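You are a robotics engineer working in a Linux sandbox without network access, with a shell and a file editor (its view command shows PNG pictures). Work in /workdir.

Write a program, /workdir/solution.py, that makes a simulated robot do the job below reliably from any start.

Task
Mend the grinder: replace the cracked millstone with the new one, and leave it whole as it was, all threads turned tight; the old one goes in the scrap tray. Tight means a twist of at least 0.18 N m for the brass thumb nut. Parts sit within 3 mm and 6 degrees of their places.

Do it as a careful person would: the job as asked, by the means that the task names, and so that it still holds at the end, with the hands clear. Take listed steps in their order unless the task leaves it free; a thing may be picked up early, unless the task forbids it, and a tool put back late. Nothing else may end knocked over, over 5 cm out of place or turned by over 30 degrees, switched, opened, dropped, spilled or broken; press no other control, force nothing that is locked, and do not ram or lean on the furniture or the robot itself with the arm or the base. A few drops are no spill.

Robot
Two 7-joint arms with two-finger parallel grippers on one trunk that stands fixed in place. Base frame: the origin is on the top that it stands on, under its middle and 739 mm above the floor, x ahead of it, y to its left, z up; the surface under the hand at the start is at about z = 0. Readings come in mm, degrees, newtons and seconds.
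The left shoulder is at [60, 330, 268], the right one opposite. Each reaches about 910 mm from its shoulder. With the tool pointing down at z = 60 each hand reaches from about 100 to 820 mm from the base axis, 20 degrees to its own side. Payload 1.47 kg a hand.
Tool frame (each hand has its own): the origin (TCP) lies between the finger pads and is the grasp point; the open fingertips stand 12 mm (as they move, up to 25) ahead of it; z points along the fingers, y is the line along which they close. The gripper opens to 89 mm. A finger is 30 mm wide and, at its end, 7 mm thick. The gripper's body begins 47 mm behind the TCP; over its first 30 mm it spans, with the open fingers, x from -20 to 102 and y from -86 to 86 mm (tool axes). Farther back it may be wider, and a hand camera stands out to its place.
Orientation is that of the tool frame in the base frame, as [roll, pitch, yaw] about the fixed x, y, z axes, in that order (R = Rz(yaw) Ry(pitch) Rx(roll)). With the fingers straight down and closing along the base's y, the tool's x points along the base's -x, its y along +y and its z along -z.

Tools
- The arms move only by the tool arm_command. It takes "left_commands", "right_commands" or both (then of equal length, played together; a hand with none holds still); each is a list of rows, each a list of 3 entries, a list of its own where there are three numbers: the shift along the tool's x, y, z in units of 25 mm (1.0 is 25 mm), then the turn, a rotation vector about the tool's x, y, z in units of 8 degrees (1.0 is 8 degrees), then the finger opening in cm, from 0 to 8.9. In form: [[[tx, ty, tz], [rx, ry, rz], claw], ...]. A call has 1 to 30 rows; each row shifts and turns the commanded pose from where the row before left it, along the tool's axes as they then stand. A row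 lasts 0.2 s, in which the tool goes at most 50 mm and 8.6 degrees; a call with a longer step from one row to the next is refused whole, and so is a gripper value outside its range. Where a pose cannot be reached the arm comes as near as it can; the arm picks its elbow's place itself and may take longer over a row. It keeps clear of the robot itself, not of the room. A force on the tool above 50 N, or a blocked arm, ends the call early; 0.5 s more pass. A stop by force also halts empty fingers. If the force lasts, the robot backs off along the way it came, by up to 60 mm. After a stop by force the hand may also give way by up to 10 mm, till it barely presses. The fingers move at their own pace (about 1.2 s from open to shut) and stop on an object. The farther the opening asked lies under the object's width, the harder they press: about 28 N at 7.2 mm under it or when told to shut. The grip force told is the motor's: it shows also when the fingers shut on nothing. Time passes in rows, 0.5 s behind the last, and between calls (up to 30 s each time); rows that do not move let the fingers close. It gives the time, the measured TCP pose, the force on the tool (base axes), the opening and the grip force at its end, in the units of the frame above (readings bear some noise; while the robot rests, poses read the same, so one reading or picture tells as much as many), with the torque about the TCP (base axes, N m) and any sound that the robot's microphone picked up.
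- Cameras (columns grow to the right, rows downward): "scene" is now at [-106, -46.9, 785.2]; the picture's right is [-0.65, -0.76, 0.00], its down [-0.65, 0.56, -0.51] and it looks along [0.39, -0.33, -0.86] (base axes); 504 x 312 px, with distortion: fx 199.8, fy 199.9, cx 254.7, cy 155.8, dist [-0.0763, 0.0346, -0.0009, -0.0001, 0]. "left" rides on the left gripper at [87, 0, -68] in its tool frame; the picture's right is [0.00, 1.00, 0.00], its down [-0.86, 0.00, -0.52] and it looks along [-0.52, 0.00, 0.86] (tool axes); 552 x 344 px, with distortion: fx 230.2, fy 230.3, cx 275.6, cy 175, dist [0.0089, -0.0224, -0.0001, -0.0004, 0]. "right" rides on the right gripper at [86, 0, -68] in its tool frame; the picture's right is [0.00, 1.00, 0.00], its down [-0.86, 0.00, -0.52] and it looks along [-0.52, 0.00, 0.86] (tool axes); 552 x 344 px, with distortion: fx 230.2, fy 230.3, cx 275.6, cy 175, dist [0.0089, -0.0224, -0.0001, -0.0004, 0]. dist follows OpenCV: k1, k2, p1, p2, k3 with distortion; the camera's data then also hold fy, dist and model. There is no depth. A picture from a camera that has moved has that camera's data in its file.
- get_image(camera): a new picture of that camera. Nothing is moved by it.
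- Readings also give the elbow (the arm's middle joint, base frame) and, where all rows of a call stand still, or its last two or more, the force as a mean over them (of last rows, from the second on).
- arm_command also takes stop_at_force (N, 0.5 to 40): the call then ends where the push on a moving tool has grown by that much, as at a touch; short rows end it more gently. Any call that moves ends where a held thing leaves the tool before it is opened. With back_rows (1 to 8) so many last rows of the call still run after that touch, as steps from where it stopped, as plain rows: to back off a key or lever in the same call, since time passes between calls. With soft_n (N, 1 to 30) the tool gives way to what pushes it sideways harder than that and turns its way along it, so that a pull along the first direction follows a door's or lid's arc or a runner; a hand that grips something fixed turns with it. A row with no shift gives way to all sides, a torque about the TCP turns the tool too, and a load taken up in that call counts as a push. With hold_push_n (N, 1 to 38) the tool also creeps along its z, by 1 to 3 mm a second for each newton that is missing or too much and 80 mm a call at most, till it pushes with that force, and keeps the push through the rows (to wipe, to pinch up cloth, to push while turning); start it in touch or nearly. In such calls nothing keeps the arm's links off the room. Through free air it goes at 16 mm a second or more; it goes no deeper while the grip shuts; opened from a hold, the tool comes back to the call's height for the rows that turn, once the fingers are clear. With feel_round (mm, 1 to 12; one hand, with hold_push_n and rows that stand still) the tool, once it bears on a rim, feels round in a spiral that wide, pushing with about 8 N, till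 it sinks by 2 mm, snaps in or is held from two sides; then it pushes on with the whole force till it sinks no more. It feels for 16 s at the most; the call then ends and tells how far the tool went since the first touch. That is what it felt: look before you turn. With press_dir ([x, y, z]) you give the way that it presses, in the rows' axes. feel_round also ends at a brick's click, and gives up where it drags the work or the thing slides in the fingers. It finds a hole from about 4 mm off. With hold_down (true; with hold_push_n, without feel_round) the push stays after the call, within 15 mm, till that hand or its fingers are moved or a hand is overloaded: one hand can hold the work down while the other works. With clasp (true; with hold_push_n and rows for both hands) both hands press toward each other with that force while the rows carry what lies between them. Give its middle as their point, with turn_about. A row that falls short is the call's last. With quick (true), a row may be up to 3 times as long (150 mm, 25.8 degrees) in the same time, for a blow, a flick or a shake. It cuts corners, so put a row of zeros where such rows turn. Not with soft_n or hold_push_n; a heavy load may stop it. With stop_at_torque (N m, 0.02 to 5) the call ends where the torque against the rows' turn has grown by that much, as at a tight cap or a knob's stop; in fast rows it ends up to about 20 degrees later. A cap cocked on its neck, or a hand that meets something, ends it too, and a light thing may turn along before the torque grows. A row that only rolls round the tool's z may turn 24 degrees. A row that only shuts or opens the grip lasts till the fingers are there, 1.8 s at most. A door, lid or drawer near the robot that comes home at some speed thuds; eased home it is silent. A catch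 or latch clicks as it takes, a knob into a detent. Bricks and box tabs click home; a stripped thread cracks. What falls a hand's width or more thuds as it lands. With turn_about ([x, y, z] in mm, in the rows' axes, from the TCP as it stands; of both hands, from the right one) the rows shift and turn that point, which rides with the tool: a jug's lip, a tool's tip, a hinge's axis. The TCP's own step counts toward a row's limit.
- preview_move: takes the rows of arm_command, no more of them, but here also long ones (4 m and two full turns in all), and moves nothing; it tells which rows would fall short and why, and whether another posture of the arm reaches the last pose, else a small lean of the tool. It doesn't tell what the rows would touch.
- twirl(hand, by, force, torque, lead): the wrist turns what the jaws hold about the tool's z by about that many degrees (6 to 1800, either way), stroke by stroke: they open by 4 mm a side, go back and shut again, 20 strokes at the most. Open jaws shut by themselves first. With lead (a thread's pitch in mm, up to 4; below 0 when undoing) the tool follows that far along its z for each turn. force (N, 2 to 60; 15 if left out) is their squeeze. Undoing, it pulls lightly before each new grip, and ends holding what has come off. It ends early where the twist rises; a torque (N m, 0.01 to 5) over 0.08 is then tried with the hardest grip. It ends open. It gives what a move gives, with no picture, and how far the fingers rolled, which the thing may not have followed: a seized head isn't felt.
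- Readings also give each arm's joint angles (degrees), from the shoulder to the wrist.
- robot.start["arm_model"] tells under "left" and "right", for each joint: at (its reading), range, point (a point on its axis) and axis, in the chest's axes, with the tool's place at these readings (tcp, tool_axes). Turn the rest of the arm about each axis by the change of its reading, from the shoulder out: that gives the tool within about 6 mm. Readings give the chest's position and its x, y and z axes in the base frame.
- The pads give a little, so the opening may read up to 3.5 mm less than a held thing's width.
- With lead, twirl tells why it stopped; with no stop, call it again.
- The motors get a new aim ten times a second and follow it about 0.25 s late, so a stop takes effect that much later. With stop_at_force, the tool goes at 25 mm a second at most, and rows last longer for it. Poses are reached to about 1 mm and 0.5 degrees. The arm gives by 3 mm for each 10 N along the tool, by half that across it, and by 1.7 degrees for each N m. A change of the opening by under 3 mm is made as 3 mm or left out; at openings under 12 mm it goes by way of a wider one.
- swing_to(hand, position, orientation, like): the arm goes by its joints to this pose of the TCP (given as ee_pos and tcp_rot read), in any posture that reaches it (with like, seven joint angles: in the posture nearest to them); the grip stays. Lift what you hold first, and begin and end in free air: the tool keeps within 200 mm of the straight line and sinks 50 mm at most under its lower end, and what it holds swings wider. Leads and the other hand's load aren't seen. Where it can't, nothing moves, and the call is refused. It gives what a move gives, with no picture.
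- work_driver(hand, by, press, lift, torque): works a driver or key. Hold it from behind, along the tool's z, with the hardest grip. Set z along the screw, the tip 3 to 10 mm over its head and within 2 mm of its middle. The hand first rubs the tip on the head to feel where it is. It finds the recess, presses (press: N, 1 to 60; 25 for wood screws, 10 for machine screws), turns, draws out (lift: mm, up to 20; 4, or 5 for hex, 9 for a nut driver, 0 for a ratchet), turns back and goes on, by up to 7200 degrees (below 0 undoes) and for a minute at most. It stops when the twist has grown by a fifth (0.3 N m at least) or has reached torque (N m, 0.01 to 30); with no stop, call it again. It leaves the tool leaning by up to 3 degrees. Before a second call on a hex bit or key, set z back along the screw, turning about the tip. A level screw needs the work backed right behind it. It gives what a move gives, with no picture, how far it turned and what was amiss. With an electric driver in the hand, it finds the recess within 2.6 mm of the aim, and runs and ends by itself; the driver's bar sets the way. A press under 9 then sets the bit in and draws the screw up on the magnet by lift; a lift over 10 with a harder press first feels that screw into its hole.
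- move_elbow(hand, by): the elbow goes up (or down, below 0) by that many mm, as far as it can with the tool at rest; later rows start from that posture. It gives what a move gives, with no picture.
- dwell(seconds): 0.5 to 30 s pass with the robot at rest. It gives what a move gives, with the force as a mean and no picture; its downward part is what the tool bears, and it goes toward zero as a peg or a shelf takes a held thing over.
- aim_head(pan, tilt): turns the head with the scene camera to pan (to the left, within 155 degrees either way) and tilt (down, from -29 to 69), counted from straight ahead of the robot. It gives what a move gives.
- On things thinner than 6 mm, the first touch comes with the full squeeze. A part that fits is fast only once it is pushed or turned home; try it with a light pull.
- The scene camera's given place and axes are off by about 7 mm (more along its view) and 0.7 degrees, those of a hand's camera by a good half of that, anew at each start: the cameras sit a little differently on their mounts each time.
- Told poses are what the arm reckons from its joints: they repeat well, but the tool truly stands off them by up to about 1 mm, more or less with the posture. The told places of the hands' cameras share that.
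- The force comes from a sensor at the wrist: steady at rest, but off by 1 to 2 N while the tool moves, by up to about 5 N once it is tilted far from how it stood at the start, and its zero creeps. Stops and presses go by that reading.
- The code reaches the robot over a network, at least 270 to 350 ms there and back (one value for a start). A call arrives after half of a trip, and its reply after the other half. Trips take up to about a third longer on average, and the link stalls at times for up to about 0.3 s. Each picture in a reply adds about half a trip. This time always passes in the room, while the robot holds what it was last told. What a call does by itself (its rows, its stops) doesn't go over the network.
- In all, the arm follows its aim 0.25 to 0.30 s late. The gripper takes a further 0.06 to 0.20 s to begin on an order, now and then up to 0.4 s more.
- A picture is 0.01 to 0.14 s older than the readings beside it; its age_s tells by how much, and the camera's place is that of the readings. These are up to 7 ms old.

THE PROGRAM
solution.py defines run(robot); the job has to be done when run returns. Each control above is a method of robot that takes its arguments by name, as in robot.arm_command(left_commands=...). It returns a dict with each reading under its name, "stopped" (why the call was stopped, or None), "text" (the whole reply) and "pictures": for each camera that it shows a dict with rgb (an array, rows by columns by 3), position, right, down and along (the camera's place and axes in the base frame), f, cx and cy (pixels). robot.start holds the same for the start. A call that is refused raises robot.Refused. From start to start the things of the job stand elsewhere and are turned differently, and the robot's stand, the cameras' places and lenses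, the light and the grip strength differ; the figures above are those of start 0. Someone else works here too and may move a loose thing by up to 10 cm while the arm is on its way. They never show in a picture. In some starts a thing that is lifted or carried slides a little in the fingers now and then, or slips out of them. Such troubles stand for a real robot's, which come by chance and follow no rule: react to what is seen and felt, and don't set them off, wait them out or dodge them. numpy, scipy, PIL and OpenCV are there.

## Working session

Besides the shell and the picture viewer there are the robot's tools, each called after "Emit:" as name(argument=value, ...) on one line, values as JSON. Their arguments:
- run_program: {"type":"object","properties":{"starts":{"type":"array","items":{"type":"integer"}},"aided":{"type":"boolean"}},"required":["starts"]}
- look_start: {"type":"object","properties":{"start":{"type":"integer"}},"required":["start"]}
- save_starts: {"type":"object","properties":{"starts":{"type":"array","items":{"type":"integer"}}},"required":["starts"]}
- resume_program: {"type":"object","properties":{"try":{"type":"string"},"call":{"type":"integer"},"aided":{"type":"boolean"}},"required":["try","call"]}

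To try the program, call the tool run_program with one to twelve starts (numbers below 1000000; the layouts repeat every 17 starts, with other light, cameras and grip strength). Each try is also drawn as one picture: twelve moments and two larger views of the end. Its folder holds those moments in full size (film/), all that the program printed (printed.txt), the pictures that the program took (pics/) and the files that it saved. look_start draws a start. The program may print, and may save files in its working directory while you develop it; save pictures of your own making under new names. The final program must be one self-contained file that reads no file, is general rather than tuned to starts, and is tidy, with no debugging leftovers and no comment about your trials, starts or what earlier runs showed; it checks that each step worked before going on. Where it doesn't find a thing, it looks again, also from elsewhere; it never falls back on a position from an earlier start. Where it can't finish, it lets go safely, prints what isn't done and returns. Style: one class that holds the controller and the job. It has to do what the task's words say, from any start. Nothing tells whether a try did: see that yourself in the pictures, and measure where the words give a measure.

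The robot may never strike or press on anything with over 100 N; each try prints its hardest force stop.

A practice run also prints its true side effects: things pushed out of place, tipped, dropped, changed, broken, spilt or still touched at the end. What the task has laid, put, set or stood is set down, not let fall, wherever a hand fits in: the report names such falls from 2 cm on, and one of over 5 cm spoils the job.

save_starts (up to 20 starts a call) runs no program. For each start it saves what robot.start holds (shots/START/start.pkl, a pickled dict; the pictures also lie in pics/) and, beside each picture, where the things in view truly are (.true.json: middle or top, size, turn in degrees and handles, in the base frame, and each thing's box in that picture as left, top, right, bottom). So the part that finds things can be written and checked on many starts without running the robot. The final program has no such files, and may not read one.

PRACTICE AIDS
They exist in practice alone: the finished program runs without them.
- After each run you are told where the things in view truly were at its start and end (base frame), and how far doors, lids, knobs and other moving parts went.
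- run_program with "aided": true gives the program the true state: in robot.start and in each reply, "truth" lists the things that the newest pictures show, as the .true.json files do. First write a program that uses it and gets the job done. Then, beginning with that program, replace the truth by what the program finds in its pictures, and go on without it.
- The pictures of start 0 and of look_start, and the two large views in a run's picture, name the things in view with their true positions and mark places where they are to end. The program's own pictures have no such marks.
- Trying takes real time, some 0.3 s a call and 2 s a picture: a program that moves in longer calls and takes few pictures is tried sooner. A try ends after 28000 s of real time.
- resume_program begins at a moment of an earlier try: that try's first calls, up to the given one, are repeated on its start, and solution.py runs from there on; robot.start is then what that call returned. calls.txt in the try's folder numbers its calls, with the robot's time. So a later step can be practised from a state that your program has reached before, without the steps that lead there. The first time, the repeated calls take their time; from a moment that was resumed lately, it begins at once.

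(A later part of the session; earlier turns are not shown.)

```bash
cd /workdir && sed -n 1,520p src/b_job.py
```

```text
# ---------------------------------------------------------------------- the controller

class GrinderJob:
    """Controller and job.

    LookupError means that a step went amiss and can be tried again, RuntimeError that the job can't go on.
    """

    def __init__(self, robot):
        self.robot = robot
        self.state = dict(robot.start)
        self.arms = {hand: read_arm(self.state, hand) for hand in HANDS}
        self.claw = {hand: self.opening(hand) for hand in HANDS}
        self.mounts = {hand: (HAND_CAMERA, 0.0) for hand in HANDS}  # the camera's pose on the hand, and how sure it is
        self.offsets = {hand: [] for hand in HANDS}  # between the tool's place as its camera and its reading tell it
        self.table_colour = {}
        self.rests = {}
        self.room = None
        self.busy = self.worker = HANDS[0]
        self.station_yaw = None
        self.stack = ["base", *STRIPPING[::-1]]
        self.proud = 0.0  # how far the top of the stack stands above its seat
        self.places = {}
        self.held = None
        self.strayed = set()  # things that have to be looked for
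        self.unsure = set()  # parts that may have toppled
        self.spoilt = []  # stances that didn't work
        self.inspected = self.scrapped = self.tight = False

    # ------------------------------------------------------------------ readings and plain moves

    def offset(self, hand):
        return np.median(self.offsets[hand] or [np.zeros(3)], 0)

    def tool(self, hand):
        return (self.state[f"{hand}_ee_pos"] + self.offset(hand),
                Rotation.from_euler("xyz", self.state[f"{hand}_tcp_rot"], degrees=True).as_matrix())

    def stance(self, hand):
        position, axes = self.tool(hand)
        return np.r_[position, heading(axes[:, 1]) + 90, np.degrees(np.arctan2(-axes[2, 0], -axes[2, 2]))]

    def joints(self, hand):
        return np.array(self.state[f"{hand}_joint angles"])

    def opening(self, hand):
        return self.state[f"{hand}_opening"]

    def down(self, hand):
        """The way down, in the tool's axes."""
        return (-self.tool(hand)[1][2]).tolist()

    def load_pose(self):
        return compose(self.tool(self.held.hand), self.held.pose)

    def stray(self, name, trouble="isn't where it was"):
        """Note that a thing has to be looked for, and break off the step."""
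        self.strayed.add(name)
        self.spoilt.append(self.stance(self.busy))
        if name in TILTS:
            self.unsure.add(name)
            if name in self.stack:
                self.stack.remove(name)
                self.places[name], self.proud = self.places["base"], 0.0
        raise LookupError(f"the {name} {trouble}")

    def call(self, control, **arguments):
        """Use a control and keep its readings. Gives why it stopped, if it did."""
        try:
            self.state.update(getattr(self.robot, control)(**arguments))
        except self.robot.Refused as refusal:
            return f"refused ({refusal})"
        stop, held = self.state["stopped"], self.held
        if held and ("left the tool" in (stop or "") or self.opening(held.hand) < GRIPS[held.name][0] - 7):
            origin, axes = self.load_pose()
            self.places[held.name] = upright(origin * [1, 1, 0], heading(axes[:, 0]))
            self.held, self.claw[held.hand] = None, wide(held.name)
            self.stray(held.name, "slipped out of the fingers")
        return stop

    def rows(self, hand, steps, **options):
        """Play steps in the tool's axes, one to a row."""
        self.busy = hand
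        commands = [[(step[:3] / 25).tolist(), (step[3:] / 8).tolist(), self.claw[hand] / 10]
                    for step in np.array(steps, float)]
        return self.call("arm_command", **{f"{hand}_commands": commands}, **options)

    def follow(self, hand, stances, **options):
        """Pass through the stances, a row for each; more where the step is too long for one."""
        path = [self.stance(hand)]
        for stance in stances:
            change = np.r_[stance[:3] - path[-1][:3], wrap(stance[3:] - path[-1][3:])]
            count = int(max(np.linalg.norm(change[:3]) / 44, np.hypot(*change[3:]) / 7)) + 1
            path += list(path[-1] + change * np.arange(1, count + 1)[:, None] / count)
        for part in np.array_split(path[1:], (len(path) - 2) // 30 + 1):
            poses = [self.tool(hand), *zip(part[:, :3], attitudes(part))]
            steps = [step_between(before, after) for before, after in zip(poses, poses[1:])]
            stop = self.rows(hand, steps, **options)
            if stop:
                return stop
            if (np.abs(step_between(self.tool(hand), poses[-1])) > [4, 4, 4, 1.7, 1.7, 1.7]).any():
                return "the arm fell short"
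        return None

    def line(self, hand, stance, step=20.0, **options):
        """Go straight to the stance."""
        start = self.stance(hand)
        change = stance - start
        change[3] = wrap(change[3])
        count = int(max(np.linalg.norm(change[:3]) / step, np.hypot(*change[3:]) / 6)) + 1
        return self.follow(hand, start + change * np.arange(1, count + 1)[:, None] / count, **options)

    def rise(self, hand, z):
        """Go straight up to the height, minding a snag."""
        stance = self.stance(hand)
        if z > stance[2] + 2 and self.line(hand, stance + lifted(z - stance[2]), 5, stop_at_force=12):
            raise LookupError(f"the {hand} hand was held back on its way up")

    def sink(self, hand, stance, ledges=(), force=4.0):
        """Go across and down to the stance till a touch; slowly where the TCP nears a ledge's height."""
        heights = [self.stance(hand)[2]]
        while heights[-1] > stance[2]:
            below = [ledge + 2.5 for ledge in ledges if ledge - 2 < heights[-1]]
            heights.append(max(min(heights[-1] - 0.6, max(below + [heights[-1] - 5])), stance[2]))
        return self.follow(hand, [np.r_[stance[:2], z, stance[3:]] for z in heights], stop_at_force=force)

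    def reach_down(self, hand, stance):
        if self.sink(hand, stance):
            self.spoil(stance, f"the {hand} hand touched something on its way down")

    def spoil(self, stance, trouble):
        """Note that the stance is to be shunned, and break off the step."""
        self.spoilt.append(stance)
        raise LookupError(trouble)

    def shunned(self, stances):
        """How often each stance, or one much like it, hasn't worked."""
        return sum((apart(stances, spoilt) < 15) * (np.abs(wrap(stances - spoilt)[:, 3:]).max(1) < 18)
                   for spoilt in self.spoilt)

    def set_claw(self, hand, opening):
        self.claw[hand] = min(opening, 89)
        self.rows(hand, np.zeros((1, 6)))

    def roll(self, hand, angle, **options):
        """Turn the tool about its own axis; above zero is clockwise for a tool that points down."""
        count = int(abs(angle) / 20) + 1
        return self.rows(hand, [(0, 0, 0, 0, 0, angle / count)] * count, **options)

    # ------------------------------------------------------------------ the room and ways through it

    def map_room(self, views):
        """Find the table, the wall behind it and what stands on it: space is free where the table shows behind it."""
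        cells = GRID_ORIGIN + GRID_STEP * np.moveaxis(np.indices(GRID_SIZE), 0, -1)
        ground, free = cells[:, :, 0] * [1, 1, 0], np.zeros(GRID_SIZE, bool)
        for view in views:
            table = cv2.morphologyEx((view.tints["table"] > 0.5).astype(np.uint8), cv2.MORPH_OPEN, np.ones((4, 4)))
            for name, pose in self.places.items():
                points = placed(pose, hull(self.shape(name)))
                if ((points - view.eye[0]) @ view.eye[1][:, 2]).min() > 50:
                    patch = cv2.convexHull(project(view, np.vstack([points, points * [1, 1, 0]])).astype(np.int32))
                    cv2.fillConvexPoly(table, patch, 1)
                    cv2.polylines(table, [patch], True, 1, 9)
            free |= sample(table, project(view, cells)) > 0
        labels, _ = ndimage.label(ndimage.binary_opening(free[..., 0], np.ones((3, 3))))
        near = labels[np.linalg.norm(ground, axis=-1) < 450]
        if not near.any():
            raise RuntimeError("the table isn't in sight")
        top = labels == np.bincount(near[near > 0]).argmax()
        middle, size, angle = cv2.minAreaRect(ground[top][:, :2].astype(np.float32))
        middle, outward = np.r_[middle, 0], bearing(angle + 90 * (size[0] > size[1]))
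        length = middle + np.linspace(-0.45, 0.45, 40)[:, None] * max(size) * np.cross(UP, outward)
        shades = [np.nanmedian([sample(view.tints["bright"], project(view, length + side * outward), np.nan)
                                for view in views]) for side in np.array([1, -1]) * (min(size) / 2 + 20)]
        if shades[1] < shades[0]:
            outward = -outward
        inset = np.min([size[k] / 2 - np.abs((ground - middle) @ bearing(angle + 90 * k)) for k in (0, 1)], 0)
        inside = np.all([inset > 25] + [apart(ground, arm.foot) > 125 for arm in self.arms.values()], 0)
        filled = np.logical_and.accumulate(~free, -1) & inside[..., None]
        self.room = SimpleNamespace(
            wall=(outward, outward @ middle + min(size) / 2), table=ground[inset > -10], ground=ground,
            margin=ndimage.distance_transform_edt(top) * GRID_STEP,
            gaps=ndimage.distance_transform_edt(~filled) * GRID_STEP - GRID_STEP / 2)

    def shape(self, name):
        return stacked(self.stack) if name == "base" else SHAPES[name]

    def floor_at(self, point):
        """The height of what a part would rest on at the point."""
        for name, height in (("tray", TRAY_FLOOR), ("base", PLINTH)):
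            if name in self.places and within(SHAPES[name], placed(invert(self.places[name]), np.r_[point[:2], 8])):
                return height
        return 0

    def gaps(self, hand, points, skip=()):
        """The distance of the points from all that the hand's arm must keep clear of, save the things in skip."""
        flat, other = points.reshape(-1, 3), HANDS[hand == HANDS[0]]
        outward, distance = self.room.wall
        over_grid = np.maximum(flat[:, 2] - GRID_ORIGIN[2] - GRID_STEP * GRID_SIZE[2], 0)
        gaps = np.minimum(distance - flat @ outward, np.hypot(self.room.gaps[cells_of(flat)], over_grid))
        rest, balls = self.rests[other], hand_balls(89)[-9:]
        centres, radii = arm_balls(self.arms[other], rest.joints)
        head = np.outer(np.linspace(0.1, 1, 14), self.robot.start["pictures"]["scene"]["position"])
        centres = np.vstack([centres, placed((rest.stance[:3], attitudes(rest.stance)), balls[:, :3]), head])
        gaps = np.minimum(gaps, (cdist(flat, centres) - np.r_[radii + 20, balls[:, 3] + 30, [45] * len(head)]).min(1))
        things = [(self.shape(name), pose) for name, pose in self.places.items() if name not in skip]
        if "base" in self.places and "base" not in skip:
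            origin, axes = self.places["base"]
            things += [(GRINDER_BULK, (origin, axes)), (SPOUT, (origin, axes @ turn(-90 * UP)))]
        for shape, pose in [*things, (ARM_FOOT, upright(self.arms[other].foot))]:
            extent = hull(shape)
            near = (apart(flat, pose[0]) < extent[:, 0].max() + 110) & (flat[:, 2] < extent[:, 2].max() + 110)
            gaps[near] = np.minimum(gaps[near], gap_to(shape, pose, flat[near]))
        return gaps.reshape(points.shape[:-1])

    def load_points(self):
        """Points all round the held part, in the tool's axes."""
        return placed(self.held.pose, hull(SHAPES[self.held.name]))

    def hand_clearance(self, hand, stances, opening, skip=(), laden=False):
        """The room left around the hand at each stance; if laden, around its load too."""
        balls, arm = hand_balls(opening), self.arms[hand]
        if laden:
            balls = np.vstack([balls, np.pad(self.load_points(), ((0, 0), (0, 1)))])
        centres = balls[:, :3] @ np.swapaxes(attitudes(stances), -1, -2) + stances[..., None, :3]
        gaps = np.min([self.gaps(hand, centres, skip), gap_to(ARM_FOOT, upright(arm.foot), centres),
                       np.linalg.norm(centres - arm.points[1], axis=-1) - 75], 0)
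        return (gaps - balls[:, 3]).min(-1)

    def arm_clearance(self, hand, joints, reached):
        """The room left around the arm, and within its joints' travel; far below zero where it doesn't reach."""
        centres, radii = arm_balls(self.arms[hand], joints)
        room = (self.gaps(hand, centres[..., 3:, :]) - radii[3:]).min(-1) - 10
        return np.where(reached, np.minimum(room, ease(self.arms[hand], joints)), -1000)

    def rate(self, hand, stances, opening, skip=(), laden=False, heights=(HOVER, 0)):
        """The least room that hand and arm have as they come down over each stance through these heights."""
        paths = stances[:, None] + lifted(heights)
        return np.minimum(self.hand_clearance(hand, paths, opening, skip, laden),
                          self.arm_clearance(hand, *natural_postures(self.arms[hand], paths))).min(-1)

    def way(self, hand, goal):
        """The stances on a roomy and short way round the arm's foot to the goal; None if no way is free."""
        arm, laden = self.arms[hand], bool(self.held) and self.held.hand == hand
        ways = routes(*to_polar(arm, np.array([self.stance(hand), goal])))
        rows = legs(ways, *((28, 6) if laden else (44, 6.5)))
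        best, least = None, np.inf
        for batch in np.array_split(rows.sum(1).argsort(), len(ways) // 16):
            if rows[batch[0]].sum() > least - 3:
                break
            paths = from_polar(arm, along(ways[batch], rows[batch].max(0)))
            room = np.minimum(self.hand_clearance(hand, paths, max(self.opening(hand), self.claw[hand]), (), laden),
                              self.arm_clearance(hand, *postures(arm, self.joints(hand), paths)))
            ends = [room[:, [k]] + 0.2 * np.linalg.norm((paths - paths[:, [k]])[..., :3], axis=-1) for k in (0, -1)]
            cost = rows[batch].sum(1) + 1.5 * (np.minimum(np.min(ends, 0), 28) - room).max(1)
            cost += np.maximum(15 - room[:, -1], 0)
            cost[(room.min(1) < np.minimum(room[:, [0, -1]].min(1) - 1, 4)) | (room[:, -1] < -8)] = np.inf
            if cost.min() < least:
                best, least = batch[cost.argmin()], cost.min()
        return None if best is None else from_polar(arm, along(ways[best], rows[best]))

    def cross(self, hand, goal):
        path = self.way(hand, goal)
        stop = "there is no free way" if path is None else self.follow(hand, path)
        if stop:
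            self.spoil(goal, f"the {hand} hand didn't get where it should: {stop}")

    def retire(self, hand):
        if np.linalg.norm((self.stance(hand) - self.rests[hand].stance)[:3]) > 20:
            self.cross(hand, self.rests[hand].stance)

    def travel(self, hand, goal):
< truncated lines 275-279 >
...ames(self.arms[hand], np.array([natural, self.joints(hand)]))[2][:, 3]
        if elbows[1, 2] < elbows[0, 2] - 6:
            self.call("move_elbow", hand=hand, by=200)

    # ------------------------------------------------------------------ looking

    def look(self, camera):
        """A new picture, with all that is needed to measure in it."""
        picture = self.robot.get_image(camera=camera)["pictures"][camera]
        rgb = picture["rgb"].astype(np.float32)
        if camera not in self.table_colour:
            colours = colour(rgb)
            reddish = (colours[..., 0] > 0.25) & (np.abs(colours[..., 1] - 0.2) < 0.27)
            if reddish.mean() < 0.02:
                raise RuntimeError(f"the {camera} camera doesn't show the table")
            self.table_colour[camera] = np.median(colours[reddish], 0)
        view = SimpleNamespace(
            rgb=rgb, edges=edge_field(rgb), tints=tint_maps(rgb, self.table_colour[camera]), eye=camera_pose(picture),
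            f=picture["f"], fy=picture.get("fy", picture["f"]), cx=picture["cx"], cy=picture["cy"],
            dist=picture.get("dist", [0] * 5), tool=None, opening=None, load=None)
        if camera in HANDS:
            view.tool, view.opening = compose(view.eye, invert(HAND_CAMERA)), self.opening(camera)
            self.offsets[camera].append(view.tool[0] - self.state[f"{camera}_ee_pos"])
            if view.opening > 85 and self.mounts[camera][1] < 0.8:
                self.calibrate(camera, view)
            view.eye = compose(view.tool, self.mounts[camera][0])
            if self.held and self.held.hand == camera:
                view.load = SHAPES[self.held.name], compose(view.tool, self.held.pose)
        return view

    def calibrate(self, hand, view):
        """Find where the camera truly sits on the hand, from how it shows the open fingers."""
        shape, pose, frame = finger_shape(view.opening), view.tool, view.tool[1]
        view = without(view, "opening")
        for steps in (lattice((14, 2), (8, 0.5), (14, 2)), lattice((2, 0.5), (1, 0.25), (2, 0.5))):
            pose = shifted(pose, frame, search(view, shape, pose, frame, steps)[0])
        pose, support = fit(view, shape, pose, frame, (20, 20, 20, 0, 0, 0))
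        if support > max(self.mounts[hand][1], 0.6):
            self.mounts[hand] = compose(invert(pose), view.eye), support

    def recognise(self, name, view, pose, reach):
        """The pose near the given one that suits the thing best, in any way that it may lie, and its score."""
        guesses, yaw = [pose], heading(pose[1][:, 0])
        if name == "base":
            guesses = [upright(pose[0], yaw + 90 * k) for k in range(4)]
            if "crank" not in self.stack:
                guesses = [max(guesses, key=lambda guess: guess[1][:, 0] @ self.places["base"][1][:, 0])]
        elif name in self.unsure:
            ground = placed(pose, middle_of(name))
            ground[2] = self.floor_at(ground)
            guesses = [resting(name, ground, yaw + spin, tilt) for tilt in TILTS[name]
                       for spin in (range(0, 360, 12) if tilt % 180 and name != "crank" else [0])]
        found = [match(view, self.shape(name), guess, reach, 12 * (name in PERIODS)) for guess in guesses]
        return max(found, key=lambda result: result[1] + 0.06 * (tilt_of(result[0]) < 1))

    def exposure(self, name, view, pose):
        """How much of a part at this pose the view would show: none if something else stands in the line of sight."""
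        sight = np.linspace(placed(pose, middle_of(name)), view.eye[0], 80)
        clear = self.gaps(self.busy, sight, ["tray", *self.strayed]).min() > 3
        return clear * visible(view, placed(pose, hull(SHAPES[name]))).mean() ** 3

    def find(self, name, views):
        """Look for a thing all over the table. Tells whether the views show it, and notes where."""
        origins = (self.room.table[:, None] + [(0, 0, 0), (5, 5, 0), (0, 5, 0), (5, 0, 0)]).reshape(-1, 3)
        others = [(GRINDER_BULK if other == "base" else SHAPES[other], pose) for other, pose in self.places.items()
                  if other not in (name, "tray", *self.strayed)]
        for shape, pose in others + [(ARM_FOOT, upright(arm.foot)) for arm in self.arms.values()]:
            origins = origins[gap_to(shape, pose, origins + 10 * UP) > 0]
        yaws, tints = np.arange(0, PERIODS.get(name, 15), 15), 2 if name in self.unsure else None
        scores = np.prod([[likeness(view, name, origins, turn(yaw * UP))[:tints] for view in views] for yaw in yaws], 2)
        total, found = (scores.max(1) + scores.mean(1)) / 2, []
        for _ in range(6):
            k, i = np.unravel_index(total.argmax(), total.shape)
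            view = views[scores[k, :, i].argmax()]
            pose, score = self.recognise(name, view, upright(origins[i], yaws[k]), 24 if name in self.unsure else 14)
            if name in self.unsure:
                score *= self.exposure(name, view, pose)
            found.append((pose, score * np.sqrt(total[k, i] * np.prod(likeness(view, name, *pose)[1:]))))
            total[:, apart(origins, origins[i]) < 45] = 0
        pose, score = max(found, key=lambda result: result[1])
        if score < (0.25 if name == "base" else 0.4):
            return False
        self.places[name] = pose
        self.strayed.discard(name)
        return True

    def outlooks(self, name):
        """Stances from which to look for a thing: down on its last place from two sides, then from afar."""
        hands = sorted(HANDS, key=lambda hand: hand != self.busy)
        for hand in hands if name in self.places else ():
            yaws = np.arange(0, 360, 20)
            stances = stances_at(self.places[name][0] * [1, 1, 0] + 270 * UP - 20 * bearing(yaws), yaws, -19)
            room = np.minimum(self.rate(hand, stances, 89, heights=(0,)), 30)
            room -= 0.02 * np.abs(wrap(yaws - self.stance(hand)[3])) + 8 * self.shunned(stances)
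            for _ in range(2):
                if room.max() > 10:
                    yield hand, stances[room.argmax()]
                room[np.abs(wrap(yaws - yaws[room.argmax()])) < 70] = 0
        for aside, hand in product((0, 35, -35, 70, -70), hands):
            arm = self.arms[hand]
            yield hand, from_polar(arm, to_polar(arm, self.rests[hand].stance) + [0, aside, 0, 0, 0])

    def seek(self, name):
        """Look for a thing from one side after another, till it is found."""
        for hand, stance in self.outlooks(name):
            self.claw[hand] = 89
            with suppress(LookupError):
                self.travel(hand, stance)
                if self.find(name, [self.look(hand)]):
                    return
        raise RuntimeError(f"the {name} is nowhere to be seen")

    def locate(self, name, view, reach):
        """Measure how a thing lies on the table, near where it should be."""
        pose, score = self.recognise(name, view, self.places[name], reach)
        slack = (min(reach, 3), min(reach, 3), 1, 0, 0, 3 * (name in PERIODS or 1 < tilt_of(pose) < 179))
        found, support = fit(view, SHAPES[name], pose, LEVEL, slack)
        if support < 0.4 or score + support < 0.92:
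            self.stray(name)
        if name in self.unsure and name in MARKS and wrong_way_round(view, name, found, self.places[name]):
            pose, _ = match(view, SHAPES[name], compose(pose, (2 * middle_of(name), turn([0, 180, 0]))), 6)
            found, _ = fit(view, SHAPES[name], pose, LEVEL, slack)
        self.places[name] = np.r_[found[0][:2], pose[0][2]], found[1]
        return self.places[name]

    def locate_base(self, view, height):
        """Measure where the grinder's axis is at this height. It is never taken for granted, as it yields to a push."""
        origin, axes = self.places["base"]
        pose = np.r_[origin[:2], height], axes
        step, score = search(view, stacked(self.stack, None, -height), pose, LEVEL, lattice((16, 1), (16, 1)),
                             (0.004, 0.004, 0, 0, 0, 0))
        if score < 0.35:
            self.stray("base")
        (origin, axes), _ = fit(view, stacked(self.stack, ["base"], -height), shifted(pose, LEVEL, step), LEVEL,
                                (3, 3, 1.5, 0.3, 0.3, 1))
        self.places["base"] = upright(origin - height * UP, heading(axes[:, 0]))

    def locate_top(self, view):
        """Measure how the topmost part sits on the grinder.

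        One that has fallen may hang anywhere on the spindle. Else the nut's height is best known from its turns.
        """
        name, (origin, axes) = self.stack[-1], self.places["base"]
        shape, frame = stacked(self.stack, [name], -SEATS[name]), axes
        pose = origin + (SEATS[name] + self.proud) * UP, axes @ turn([0, CRANK_SAG * (name == "crank"), 0])
        spin = (12, 1.5) if name == "crank" else None
        steps = lattice((2, 1), (2, 1), (2, 1), None, None, spin)
        if name in self.unsure:
            shape, reach = SHAPES[name], (SPINDLE_TOP - SEATS[name]) / 2
            steps = lattice((3, 1.5), (3, 1.5), (reach + 1, 1), None, None, spin) + np.eye(6)[2] * (reach - self.proud)
        step, score = search(view, shape, pose, frame, steps, (0.01, 0.01, 0.0003, 0, 0, 0.002))
        slack = (1.5, 1.5, 1, 0, 0.5, 3) if name == "crank" else (1.5, 1.5, 1, 0, 0, 0)
        pose, support = fit(view, shape, shifted(pose, frame, step * [0, 0, 1, 1, 1, 1]), frame, slack,
                            step * [1, 1, 0, 0, 0, 0])
        if score < 0.4 or support < 0.35:
            self.stray(name, "isn't in its seat")
        proud = pose[0][2] - origin[2] - SEATS[name]
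        if name != "nut" or name in self.unsure:
            self.proud = proud if proud > 3 else 0.0
        self.unsure.discard(name)
        return np.r_[pose[0][:2], origin[2] + SEATS[name] + self.proud], pose[1]

    def locate_load(self, view):
        """Measure how the held part lies in the fingers: it can slide along the pads and pivot between them."""
        (shape, pose), frame = view.load, turn(self.stance(self.held.hand)[3] * UP)
        view, costs = without(view, "load"), (0.006, 0, 0.004, 0, 0.002, 0)
        slack = np.array([2, 0.5, 0.6, 0, 0.7, 1.5 * (self.held.name == "crank")])
        near, near_score = search(view, shape, pose, frame, lattice((3, 1), (1, 0.5), (2, 1)), costs)
        far, far_score = search(view, shape, pose, frame, lattice((8, 1), None, (12, 1), None, (16, 4)), costs)
        if far_score > near_score + 0.05:
            pose, support = fit(view, shape, shifted(pose, frame, far), frame, slack * [1, 1, 3, 1, 4, 1])
        else:
            pose, support = fit(view, shape, pose, frame, slack, near)
        self.held.seen = support > 0.3
        if self.held.seen:
            self.held.pose = compose(invert(view.tool), pose)

    # ------------------------------------------------------------------ choosing grips and places

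    def choose_station(self):
        """Pick the arm that does the work, and the side from which it reaches in under the spindle's top."""
        origin, axes = self.places["base"]
        offs, choices = np.arange(-150, 151, 15), []
        for hand, arm in self.arms.items():
            azimuth = heading(origin - arm.foot)
            tops = np.vstack([mounting_stances("nut", origin + SEATS["nut"] * UP, azimuth + np.array([0, -90, 90])),
                              mounting_stances("crank", origin + SEATS["crank"] * UP, heading(-axes[:, 0]))])
            sides = mounting_stances(NEW, origin + SEATS[NEW] * UP, azimuth + offs)
            room = np.minimum(self.rate(hand, sides, 89, ["base"], heights=(170, 85, 0)),
                              self.rate(hand, tops, 50, ["base"], heights=(55, 0)).min())
            merit = np.minimum(room, 20) + 0.1 * room - 0.02 * (np.abs(offs) + apart(origin, arm.foot))
            merit += 6 * (hand == self.worker and self.station_yaw is not None)
            choices += [choice for choice in zip(merit, room, [hand] * len(offs), azimuth + offs) if choice[1] > -5]
        if not choices:
            raise RuntimeError("neither arm has room to work on the grinder")
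        *_, self.worker, self.station_yaw = max(choices)

    def best_grip(self, name, pose, options):
        """The best of the stances that the options hold for each hand, to grip the part at the pose."""
        skip = [name] + ["tray"] * (self.floor_at(pose[0]) == TRAY_FLOOR)
        handles = placed(pose, np.array([HANDLES[name], middle_of(name)]))
        grips = [SimpleNamespace(merit=-np.inf, room=-np.inf)]
        for hand, stances in options.items():
            if len(stances):
                off = np.abs(to_polar(self.arms[hand], stances)[:, 3])
                room = np.where(off < 172, self.rate(hand, stances, wide(name), skip), -1000)
                merit = np.minimum(room, 16) + 0.15 * room - 0.02 * off + 0.12 * np.minimum(stances[:, 4], 0)
                merit -= 5 * (hand != self.worker) + 0.3 * apart(stances, handles[:, None]).min(0) + 100 * (room < -3)
                merit -= 12 * self.shunned(stances)
                k = merit.argmax()
                grips.append(SimpleNamespace(hand=hand, stance=stances[k], room=room[k], merit=merit[k]))
        return max(grips, key=lambda grip: grip.merit)

    def next_grip(self, name, pose):
        """The best grip that gets the part on: one that rights it, or that takes it to the tray or the grinder."""
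        stances = handle_stances(name, pose)
        if tilt_of(pose) > 8:
            options = dict.fromkeys(HANDS, stances[[rights(stance, pose) for stance in stances]])
        elif name == OLD:
            there, options = handle_stances(name, upright(self.tray_floor())), {}
            for hand in HANDS:
                leans = there[self.rate(hand, there, wide(name), [name, "tray"]) > 8, 4]
                options[hand] = stances[np.isin(stances[:, 4], leans)]
        else:
            yaws = [heading(-pose[1][:, 0])] if name == "crank" else np.arange(0, 360, 10)
            options = {self.worker: mounting_stances(name, pose[0], yaws)}
        return self.best_grip(name, pose, options)

    def choose_grip(self, name):
        """The grip that gets a part on; where that has no room, any with which it can be taken elsewhere."""
        pose = self.places[name]
        grip = self.next_grip(name, pose)
        if grip.room < 8 or grip.merit < 0:
            other = self.best_grip(name, pose, dict.fromkeys(HANDS, handle_stances(name, pose)))
            grip = other if other.merit > grip.merit + 3 else grip
        return grip

    def choose_drag(self, name):
        """The best stance in which shut fingers bear on a flat stone, to drag it toward the hand."""
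        origin, yaws = self.places[name][0], np.arange(0, 360, 6)
        stances = stances_at(origin + 19 * bearing(yaws) + (STONE_HEIGHT + finger_depth(0, LEAN)) * UP, yaws, LEAN)
        track, drags = np.linspace(0, DRAG, 5)[:, None, None] * bearing(yaws), []
```

```bash
cd /workdir && sed -n 520,800p src/b_job.py
```

```text
        track, drags = np.linspace(0, DRAG, 5)[:, None, None] * bearing(yaws), []
        for hand in HANDS:
            free = self.gaps(hand, origin + track + 9 * UP, [name])
            room = np.min([self.rate(hand, stances + np.pad(shift, ((0, 0), (0, 2))), 0, [name]) for shift in track], 0)
            room[(free.min(0) < np.minimum(free[0], 34) - 1) | (free[-1] < 40)] = -1000
            room[self.room.margin[cells_of(origin + track[-1])[:2]] < 50] = -1000
            merit = room - 12 * self.shunned(stances)
            k = merit.argmax()
            drags.append(SimpleNamespace(hand=hand, stance=stances[k], room=room[k], merit=merit[k]))
        return max(drags, key=lambda drag: drag.merit)

    def tray_floor(self):
        return np.r_[self.places["tray"][0][:2], TRAY_FLOOR]

    def load_stances(self, points, yaws):
        """The stances with these yaws in which the held part rests on the points."""
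        origin, axes = self.held.pose
        stances = stances_at(points, yaws, resting_lean(axes[:, 2]))
        tools = attitudes(stances)
        stances[..., :2] -= (tools @ origin)[..., :2]
        stances[..., 2] -= (tools[..., 2, :] @ np.vstack([self.load_points(), origin]).T).min(-1)
        return stances

    def choose_spot(self):
        """A free place for the held part, from which it can be taken for its next step, and the hand's yaw there."""
        name, hand = self.held.name, self.held.hand
        foot, base = self.arms[hand].foot, self.places["base"][0]
        spots, margin = self.room.ground[::3, ::3].reshape(-1, 3), self.room.margin[::3, ::3].ravel()
        azimuth, free = heading((spots - foot).T), self.gaps(hand, spots + 10 * UP) - GRIPS[name][0] / 2
        cost = 0.06 * apart(spots, base) - 0.3 * np.minimum(free, 80) + 0.3 * np.maximum(120 - margin, 0)
        cost += 0.05 * np.abs(azimuth - heading(base - foot)) + np.maximum(np.abs(azimuth) - 110, 0)
        for other in {NEW, "tray"} & set(self.places):
            cost += 0.3 * np.maximum(190 - apart(spots, self.places[other][0]), 0)
        usable = np.all([margin > 75, free > 30, apart(spots, foot) < 640, np.hypot(*spots.T[:2]) > 190]
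                        + [apart(spots, arm.foot) > 240 for arm in self.arms.values()]
                        + [apart(spots, spoilt) > 80 for spoilt in self.spoilt], 0)
        offs = np.arange(-165, 166, 15)
        swivel = np.abs(offs - to_polar(self.arms[hand], self.stance(hand))[3]) + np.abs(offs) / 2
        order = np.flatnonzero(usable)[cost[usable].argsort()]
        for batch in np.array_split(order, len(order) // 60 + 1) if len(order) else ():
            stances = self.load_stances(spots[batch, None], azimuth[batch, None] + offs)
            room = self.rate(hand, stances.reshape(-1, 5), wide(name), laden=True).reshape(len(batch), -1)
            total = np.where(room > 12, cost[batch, None] + 0.05 * swivel - 0.7 * room, np.inf)
            for k in total.min(1).argsort()[:np.isfinite(total).any(1).sum()]:
                stance = stances[k, total[k].argmin()]
                pose = settled(compose((stance[:3], attitudes(stance)), self.held.pose), 0)
                if self.next_grip(name, pose).room > 12 and self.way(hand, stance + lifted(HOVER)) is not None:
                    return spots[batch[k]], stance[3]
        raise RuntimeError(f"there is no free place for the {name}")

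    # ------------------------------------------------------------------ taking and setting down

    def close_on(self, name, hand, pose):
        """Shut the fingers on the part that lies at the pose; they draw it to their middle."""
        self.set_claw(hand, 0)
        if abs(self.opening(hand) - GRIPS[name][0]) > 5:
            self.set_claw(hand, wide(name))
            self.stray(name, "wasn't between the fingers")
        if name != "crank" and tilt_of(pose) < 1:
            pose = upright(pose[0], self.stance(hand)[3])
        origin, axes = compose(invert(self.tool(hand)), pose)
        origin[1] -= min(placed((origin, axes), np.array([HANDLES[name], middle_of(name)]))[:, 1], key=abs)
        self.held = SimpleNamespace(name=name, hand=hand, pose=(origin, axes), seen=True)

    def let_go(self):
        name, hand, self.held = self.held.name, self.held.hand, None
        self.set_claw(hand, GRIPS[name][0] + 14)

    def drag(self, name, hand, stance):
        """Draw a flat stone out of a tight spot, with the shut fingers pressed on its top."""
        planned, self.claw[hand] = self.places[name], 0
        self.travel(hand, stance + lifted(HOVER))
        stance = carried(name, stance, planned, self.locate(name, self.look(hand), 10))
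        touched = self.sink(hand, stance - lifted(5), stance[2] + np.array([3, -1]), 2)
        if not touched:
            self.stray(name)
        if self.stance(hand)[2] > stance[2] + 5:
            self.spoil(stance, f"the {hand} hand touched something on its way down")
        shift = DRAG * bearing(stance[3])
        self.line(hand, self.stance(hand) + np.r_[shift, 0, 0], 5, hold_push_n=4, press_dir=self.down(hand))
        self.places[name] = planned[0] + shift, planned[1]
        self.rise(hand, stance[2] + HOVER)
        self.locate(name, self.look(hand), 24)

    def pick(self, name):
        """Take a part from the table, looking again on the way, since it may have been moved."""
        planned, grip = self.places[name], self.choose_grip(name)
        if min(grip.room, grip.merit) < 6 and SHAPES[name] is STONE and tilt_of(planned) % 180 < 1:
            drag = self.choose_drag(name)
            if drag.merit > max(grip.merit, 8):
                self.drag(name, drag.hand, drag.stance)
                return
        if grip.room < -3:
            self.stray(name, "lies where no hand has room to take it")
        hand, self.claw[grip.hand] = grip.hand, wide(name)
        self.travel(hand, grip.stance + lifted(HOVER))
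        pose = self.locate(name, self.look(hand), 24)
        self.unsure.discard(name)
        if apart(pose[0], planned[0]) > 8 or pose[1][:, 2] @ planned[1][:, 2] < 0.96:
            return
        self.reach_down(hand, carried(name, grip.stance, planned, pose))
        pose = self.locate(name, self.look(hand), 1)
        stance = carried(name, grip.stance, planned, pose)
        if abs((stance - self.stance(hand))[:3] @ bearing(stance[3])) > 1.3:
            self.line(hand, stance, stop_at_force=4)
        self.close_on(name, hand, pose)
        del self.places[name]
        if tilt_of(pose) > 8:
            self.unsure.add(name)
        self.rise(hand, stance[2] + HOVER)

    def set_down(self, point, yaw):
        """Set the held part down on the point by touch, and see that it stays there."""
        name, hand = self.held.name, self.held.hand
        stance = self.load_stances(point, yaw)
        self.travel(hand, stance + lifted(HOVER))
        view = self.look(hand)
        self.locate_load(view)
        around = ring(GRIPS[name][0] / 2 + 8, 0, 24) + point
        around = around[visible(view, around)]
        if point[2] == TRAY_FLOOR:
            if apart(self.locate("tray", view, 40)[0], point) > 15:
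                raise LookupError("the tray has been moved")
            point = self.tray_floor()
        elif len(around) > 5 and sample(view.tints["table"], project(view, around)).mean() < 0.6:
            self.spoil(stance, f"the place chosen for the {name} isn't free")
        stance = self.load_stances(point, yaw)
        stance[2] = max(stance[2], point[2] + finger_depth(GRIPS[name][0], stance[4]))
        self.line(hand, stance + lifted(30), stop_at_force=8)
        touched = self.sink(hand, stance - lifted(12), stance[2] + np.array([1, -3, -7]), 2)
        if not touched or self.stance(hand)[2] > stance[2] + (8 if self.held.seen else 16):
            self.spoil(stance, f"the {name} didn't meet the table where it should")
        self.places[name] = settled(self.load_pose(), point[2])
        if tilt_of(self.places[name]) > 1 or not self.held.seen:
            self.unsure.add(name)
        self.let_go()
        self.rise(hand, stance[2] + HOVER)
        self.locate(name, self.look(hand), 9)

    def park(self):
        self.set_down(*self.choose_spot())

    def scrap(self):
        """Lay the old stone in the tray; where the grip on it can't get in there, stand it aside for another."""
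        hand = self.held.hand
        stances = self.load_stances(self.tray_floor(), np.arange(0, 360, 10))
        grip = self.best_grip(OLD, upright(self.tray_floor()), {hand: stances})
        if grip.room < 6 or grip.merit < -5:
            self.park()
            return
        self.set_down(self.tray_floor(), grip.stance[3])
        self.scrapped = apart(self.places[OLD][0], self.tray_floor()) < 20 and tilt_of(self.places[OLD]) < 8

    # ------------------------------------------------------------------ work on the grinder

    def over_grinder(self, name):
        """The stance that grips the part in its seat, and the one from which the hand goes down to it."""
        origin, axes = self.places["base"]
        yaw = {"nut": heading(origin - self.arms[self.worker].foot), "crank": heading(-axes[:, 0])}
        stance = mounting_stances(name, origin + SEATS[name] * UP, yaw.get(name, self.station_yaw))
        return stance, stance + lifted(max(OVER_SPINDLE - SEATS[name], 50))

    def inspect(self):
        """Take a close look at the grinder, and settle which arm works on it from which side."""
        self.choose_station()
        self.claw[self.worker] = 89
        self.travel(self.worker, self.over_grinder("nut")[1])
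        view, shape = self.look(self.worker), stacked(self.stack)
        pose, _ = self.recognise("base", view, self.places["base"], 24)
        step, _ = search(view, shape, pose, LEVEL, lattice(*[None] * 5, (180 if "crank" in self.stack else 10, 1)))
        self.places["base"] = shifted(pose, LEVEL, step)
        self.locate_base(view, SEATS["crank"])
        self.choose_station()
        self.inspected = True

    def look_at_top(self):
        """Measure the grinder and its topmost part from where the working hand is."""
        view = self.look(self.worker)
        self.locate_base(view, min(SEATS[self.stack[-1]] + self.proud + 10, 205))
        return self.locate_top(view)

    def approach(self):
        """Bring the open fingers to just above the topmost part on the grinder, and measure how it sits."""
        name, hand = self.stack[-1], self.worker
        self.claw[hand] = wide(name)
        stance, hover = self.over_grinder(name)
        self.travel(hand, hover)
        if name in self.unsure:
            self.look_at_top()
        elif hover[2] > stance[2] + self.proud + 60:
            self.locate_base(self.look(hand), SEATS[name] + 40)
        if hover[2] > stance[2] + self.proud + 60:
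            self.reach_down(hand, self.over_grinder(name)[0] + lifted(self.proud + 45))
        return self.look_at_top()

    def take_off(self):
        """Lift the topmost part off the spindle."""
        name, hand = self.stack[-1], self.worker
        origin, axes = pose = self.approach()
        level = stance = mounting_stances(name, origin, self.over_grinder(name)[0][3])
        if name == "crank":
            sag, hub = np.degrees(np.arcsin(-axes[2, 0])), placed(pose, middle_of(name))
            level = np.r_[hub[:2], level[2], heading(-axes[:, 0]), 0]
            stance = np.r_[hub + turn(sag * axes[:, 1]) @ (level[:3] - hub), level[3], -sag]
        self.reach_down(hand, stance)
        if name == "nut":
            self.unscrew(stance)
        else:
            self.close_on(name, hand, pose)
        self.stack.pop()
        self.proud = 0.0
        if name == "crank":
            self.line(hand, level + lifted(2), 1.5)
        self.rise(hand, self.over_grinder(name)[1][2])

    def turn_back(self, stance):
        """Roll the open hand round to the stance."""
        arm = self.arms[self.worker]
        angle = to_polar(arm, self.stance(self.worker))[3] - to_polar(arm, stance)[3]
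        if abs(angle) > 12:
            self.roll(self.worker, angle - 5 * np.sign(angle))
        self.line(self.worker, stance)

    def thread_holds(self):
        """Whether the thread keeps the gripped nut from following a light pull."""
        return self.rows(self.worker, [(0, 0, -0.6, 0, 0, 0)] * 10, stop_at_force=4) is not None

    def unscrew(self, stance):
        """Undo the nut by half turns, till a light pull finds it free. Ends holding it."""
        hand, seated = self.worker, stance - lifted(self.proud)
        if self.proud < 5:
            self.call("twirl", hand=hand, by=-40, force=40, lead=-PITCH)
        for _ in range(20):
            self.claw[hand] = GRIPS["nut"][0] + 12
            self.turn_back(seated + [0, 0, self.proud, -90, 0])
            self.close_on("nut", hand, upright(np.r_[seated[:2], SEATS["nut"] + self.proud]))
            self.roll(hand, -180)
            self.proud = min(self.proud + PITCH / 2, THREAD)
            if not self.thread_holds():
                return
            self.let_go()
        raise LookupError("the nut doesn't come off")

    def screw_down(self):
        """Run the nut down by half turns till it is snug, and tighten it. If it jams or runs idle, take it off."""
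        hand = self.worker
        seated = mounting_stances("nut", self.approach()[0] - self.proud * UP, self.over_grinder("nut")[0][3])
        self.reach_down(hand, seated + lifted(self.proud))
        for _ in range(18):
            self.claw[hand] = GRIPS["nut"][0] + 12
            self.turn_back(seated + [0, 0, self.proud, 90, 0])
            self.close_on("nut", hand, upright(np.r_[seated[:2], SEATS["nut"] + self.proud]))
            snug = self.roll(hand, 180, stop_at_torque=SNUG_TORQUE)
            self.proud = max(self.proud - PITCH * abs(wrap(seated[3] + 90 - self.stance(hand)[3])) / 360, 0)
            self.let_go()
            if snug and self.proud < 2.5:
                self.tighten(seated + lifted(self.proud))
                return
        self.unsure.add("nut")
        self.back_off()
        self.take_off()

    def tighten(self, stance):
        """Turn the snug nut tight, and see that it sits."""
        hand = self.worker
        self.turn_back(stance + [0, 0, 0, 30, 0])
        stop = self.call("twirl", hand=hand, by=180, force=40, torque=TIGHT_TORQUE, lead=PITCH)
        self.set_claw(hand, wide("nut"))
        self.rise(hand, self.over_grinder("nut")[1][2])
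        self.look_at_top()
        self.tight = "rose to the torque" in (stop or "")

    def mountable(self):
        """Whether the held part lies in the working hand as the grinder needs it."""
        name, stance = self.held.name, self.load_stances(np.zeros(3), 0)
        ahead, _, above, _, lean = stance - mounting_stances(name, np.zeros(3), 0)
        axes = attitudes(stance) @ self.held.pose[1]
        return (self.held.hand == self.worker and self.held.seen and axes[2, 2] > 0.99 and -3 < above < 9
                and abs(ahead) < (2.5 if name == "nut" else 8) and abs(lean) < (3 if name == "nut" else 6)
                and (name != "crank" or axes[0, 0] < -0.97))
```

```bash
cd /workdir && sed -n 800,1000p src/b_job.py; sed -n 272,282p src/b_job.py
```

```text
    def take_aim(self, yaw):
        """Measure the held part and the grinder in one picture. Gives the stance that brings it into its seat."""
        name, view = self.held.name, self.look(self.worker)
        self.locate_load(view)
        if not self.mountable():
            raise LookupError(f"the {name} has shifted in the fingers")
        self.locate_base(view, min([*LEDGES[name], 205]))
        origin, axes = self.places["base"]
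        if name == "crank":
            yaw = heading(axes[:, 0]) + self.stance(self.worker)[3] - heading(self.load_pose()[1][:, 0])
        elif name == "hopper":
            origin = self.locate_top(view)[0] - SEATS["cover"] * UP
        return self.load_stances(origin + (SEATS[name] + THREAD * (name == "nut")) * UP, yaw)

    def work_down(self, aim, ledges):
        """Get on with a part that stops short of the aim: by a firmer push, and on the spindle by feeling round."""
        hand, slender = self.worker, self.held.name not in ("cover", "hopper")
        for _ in range(3):
            here = self.stance(hand)
            if not aim[2] + 3 < here[2] < ledges[0] + (3 if slender else -3):
                return
            self.sink(hand, np.r_[here[:2], aim[2] - 6, aim[3:]], ledges, 5)
            if slender and np.abs(self.stance(hand)[2] - ledges[:-1]).min() < 3:
                self.rows(hand, np.zeros((2, 6)), hold_push_n=4, feel_round=3, press_dir=self.down(hand))

    def feel_in(self, aim):
        """Let the held part down to the aim; where it stays on a ledge, try the likeliest place not yet tried."""
        name, hand = self.held.name, self.worker
        ledges = aim[2] + np.array([*LEDGES[name], SEATS[name]]) - SEATS[name]
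        offsets = lattice((3, 0.2), (3, 0.2))[:, :3]
        odds = (1 + np.square(offsets / [1.6, 1, 1]).sum(1)) ** -2.5
        offsets = offsets @ turn(aim[3] * UP).T
        for _ in range(12):
            best = offsets[ndimage.gaussian_filter(odds.reshape(31, 31), 3).argmax()]
            if not self.sink(hand, aim + np.r_[best[:2], -6, 0, 0], ledges, 2):
                break
            self.work_down(aim, ledges)
            missed = self.stance(hand) - aim
            if missed[2] < 3:
                return
            odds *= 1 - 0.9 * np.exp(-0.5 * apart(offsets, missed) ** 4)
            self.rise(hand, max(self.stance(hand)[2], ledges[0]) + 3.5)
        raise LookupError(f"the {name} doesn't go into its seat")

    def put_on(self):
        """Put the held part into its seat and see that it sits; of the nut, start the thread."""
        name, hand = self.held.name, self.worker
        stance, hover = self.over_grinder(name)
        yaw = stance[3] + 88 * (name == "nut")
        self.travel(hand, self.load_stances(self.places["base"][0] + (SEATS[name] + hover[2] - stance[2]) * UP, yaw))
        aim = self.take_aim(yaw)
        if name in ("cover", "hopper"):
            self.reach_down(hand, aim + lifted(LEDGES[name][0] - SEATS[name] + 38))
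            aim = self.take_aim(yaw)
        self.feel_in(aim)
        if name == "nut":
            self.roll(hand, 175, hold_push_n=3)
            if not self.thread_holds():
                raise LookupError("the nut's thread didn't take")
        self.stack.append(name)
        self.proud = (THREAD - PITCH / 2) * (name == "nut")
        self.let_go()
        self.claw[hand] = wide(name)
        self.rise(hand, self.stance(hand)[2] + 45)
        self.look_at_top()
        self.rise(hand, hover[2])

    # ------------------------------------------------------------------ the job

    def get_ready(self):
        """Raise both hands to where their cameras overlook the table, and find the things of the job."""
        for hand, arm in self.arms.items():
            stance = from_polar(arm, np.array([300, to_polar(arm, self.stance(hand))[1], 600, 0, -31]))
            self.claw[hand] = 89
            self.line(hand, stance, 40)
            self.rests[hand] = SimpleNamespace(stance=stance, joints=self.joints(hand))
        views = [self.look(camera) for camera in (*HANDS, "scene")]
        self.map_room(views)
        for name in ("base", "tray", NEW):
            if not self.find(name, views):
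                self.seek(name)
        self.map_room(views)

    def regain(self):
        """Look for a thing that has strayed; on the spindle first, if it was lost over the grinder."""
        name = min(self.strayed)
        if self.held:
            self.park()
            return
        if name in TILTS and apart(self.places[name][0], self.places["base"][0]) < 40:
            self.stack.append(name)
            self.strayed.remove(name)
            del self.places[name]
            with suppress(LookupError):
                self.approach()
            self.back_off()
        if name in self.strayed:
            self.seek(name)
            self.inspected &= name != "base"

    def back_off(self):
        """Go straight up till the hand and its load are clear. A load that sticks on the spindle is left there."""
        hand = self.busy
        if not self.held:
            self.set_claw(hand, max(self.claw[hand], self.opening(hand) + 14 * (self.claw[hand] == 0)))
        stance = self.stance(hand)
        lowest = self.load_pose()[0][2] if self.held else stance[2] - finger_depth(self.opening(hand), stance[4]) - 4
        at_grinder = "base" in self.places and apart(stance, self.places["base"][0]) < 60
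        try:
            self.rise(hand, stance[2] + (OVER_SPINDLE + 12 * (not self.held) if at_grinder else HOVER) - lowest)
        except LookupError:
            if self.held:
                self.abandon_load()
            raise

    def abandon_load(self):
        """Let the held part down till it rests on something, and let go of it."""
        name, hand = self.held.name, self.held.hand
        self.sink(hand, self.stance(hand) - lifted(self.load_pose()[0][2] + 10), force=3)
        self.places[name] = upright(self.load_pose()[0] * [1, 1, 0])
        self.let_go()
        self.stray(name, "had to be left")

    def advance(self):
        """Do the next thing that the state of the job asks for."""
        built = self.stack[1:] == list(BUILDING[:len(self.stack) - 1]) and (not self.proud or "nut" in self.stack)
        due = OLD if not self.scrapped else BUILDING[min(len(self.stack), len(BUILDING)) - 1]
        if self.strayed:
            self.regain()
        elif self.held:
            if self.held.name == OLD:
                self.scrap()
            elif built and self.held.name == due and self.mountable():
                self.put_on()
            else:
                self.park()
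        elif not self.inspected:
            self.inspect()
        elif not built:
            self.take_off()
        elif "nut" in self.stack:
            self.screw_down()
        else:
            self.pick(due)

    def work(self):
        """Advance the job till it is done, backing off after each step that went amiss."""
        self.get_ready()
        tries, trouble = Counter(), "the job doesn't get on"
        while not self.tight:
            stage = tuple(self.stack), self.scrapped
            tries[stage] += 1
            if tries[stage] > 24:
                raise RuntimeError(trouble)
            try:
                self.advance()
            except LookupError as error:
                trouble = str(error)
                with suppress(LookupError):
                    self.back_off()

    def leave(self):
        """Set down what is still held, and take the hands clear."""
        for step in (self.back_off, self.park, self.abandon_load):
            if self.held:
                with suppress(LookupError, RuntimeError):
                    step()
        if self.room:
            with suppress(LookupError):
                self.back_off()
                self.retire(self.busy)

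    def run(self):
        try:
            self.work()
        except RuntimeError as error:
            self.leave()
            left = [f"the {name} isn't on the grinder" for name in BUILDING if name not in self.stack]
            left += ["the cracked millstone isn't in the tray"] * (not self.scrapped)
            left += ["the nut isn't tight"] * (OLD not in self.stack and "nut" in self.stack)
            print(f"Stopped, as {error}. Not done: {'; '.join(left)}.")
        else:
            self.leave()


def run(robot):
    GrinderJob(robot).run()
            self.cross(hand, self.rests[hand].stance)

    def travel(self, hand, goal):
        """Go to the stance, with the other hand out of the way, and raise an elbow that has sunk aside."""
        self.retire(HANDS[hand == HANDS[0]])
        self.cross(hand, goal)
        natural = natural_postures(self.arms[hand], goal[None, None])[0][0, 0]
        elbows = arm_frames(self.arms[hand], np.array([natural, self.joints(hand)]))[2][:, 3]
        if elbows[1, 2] < elbows[0, 2] - 6:
            self.call("move_elbow", hand=hand, by=200)
```

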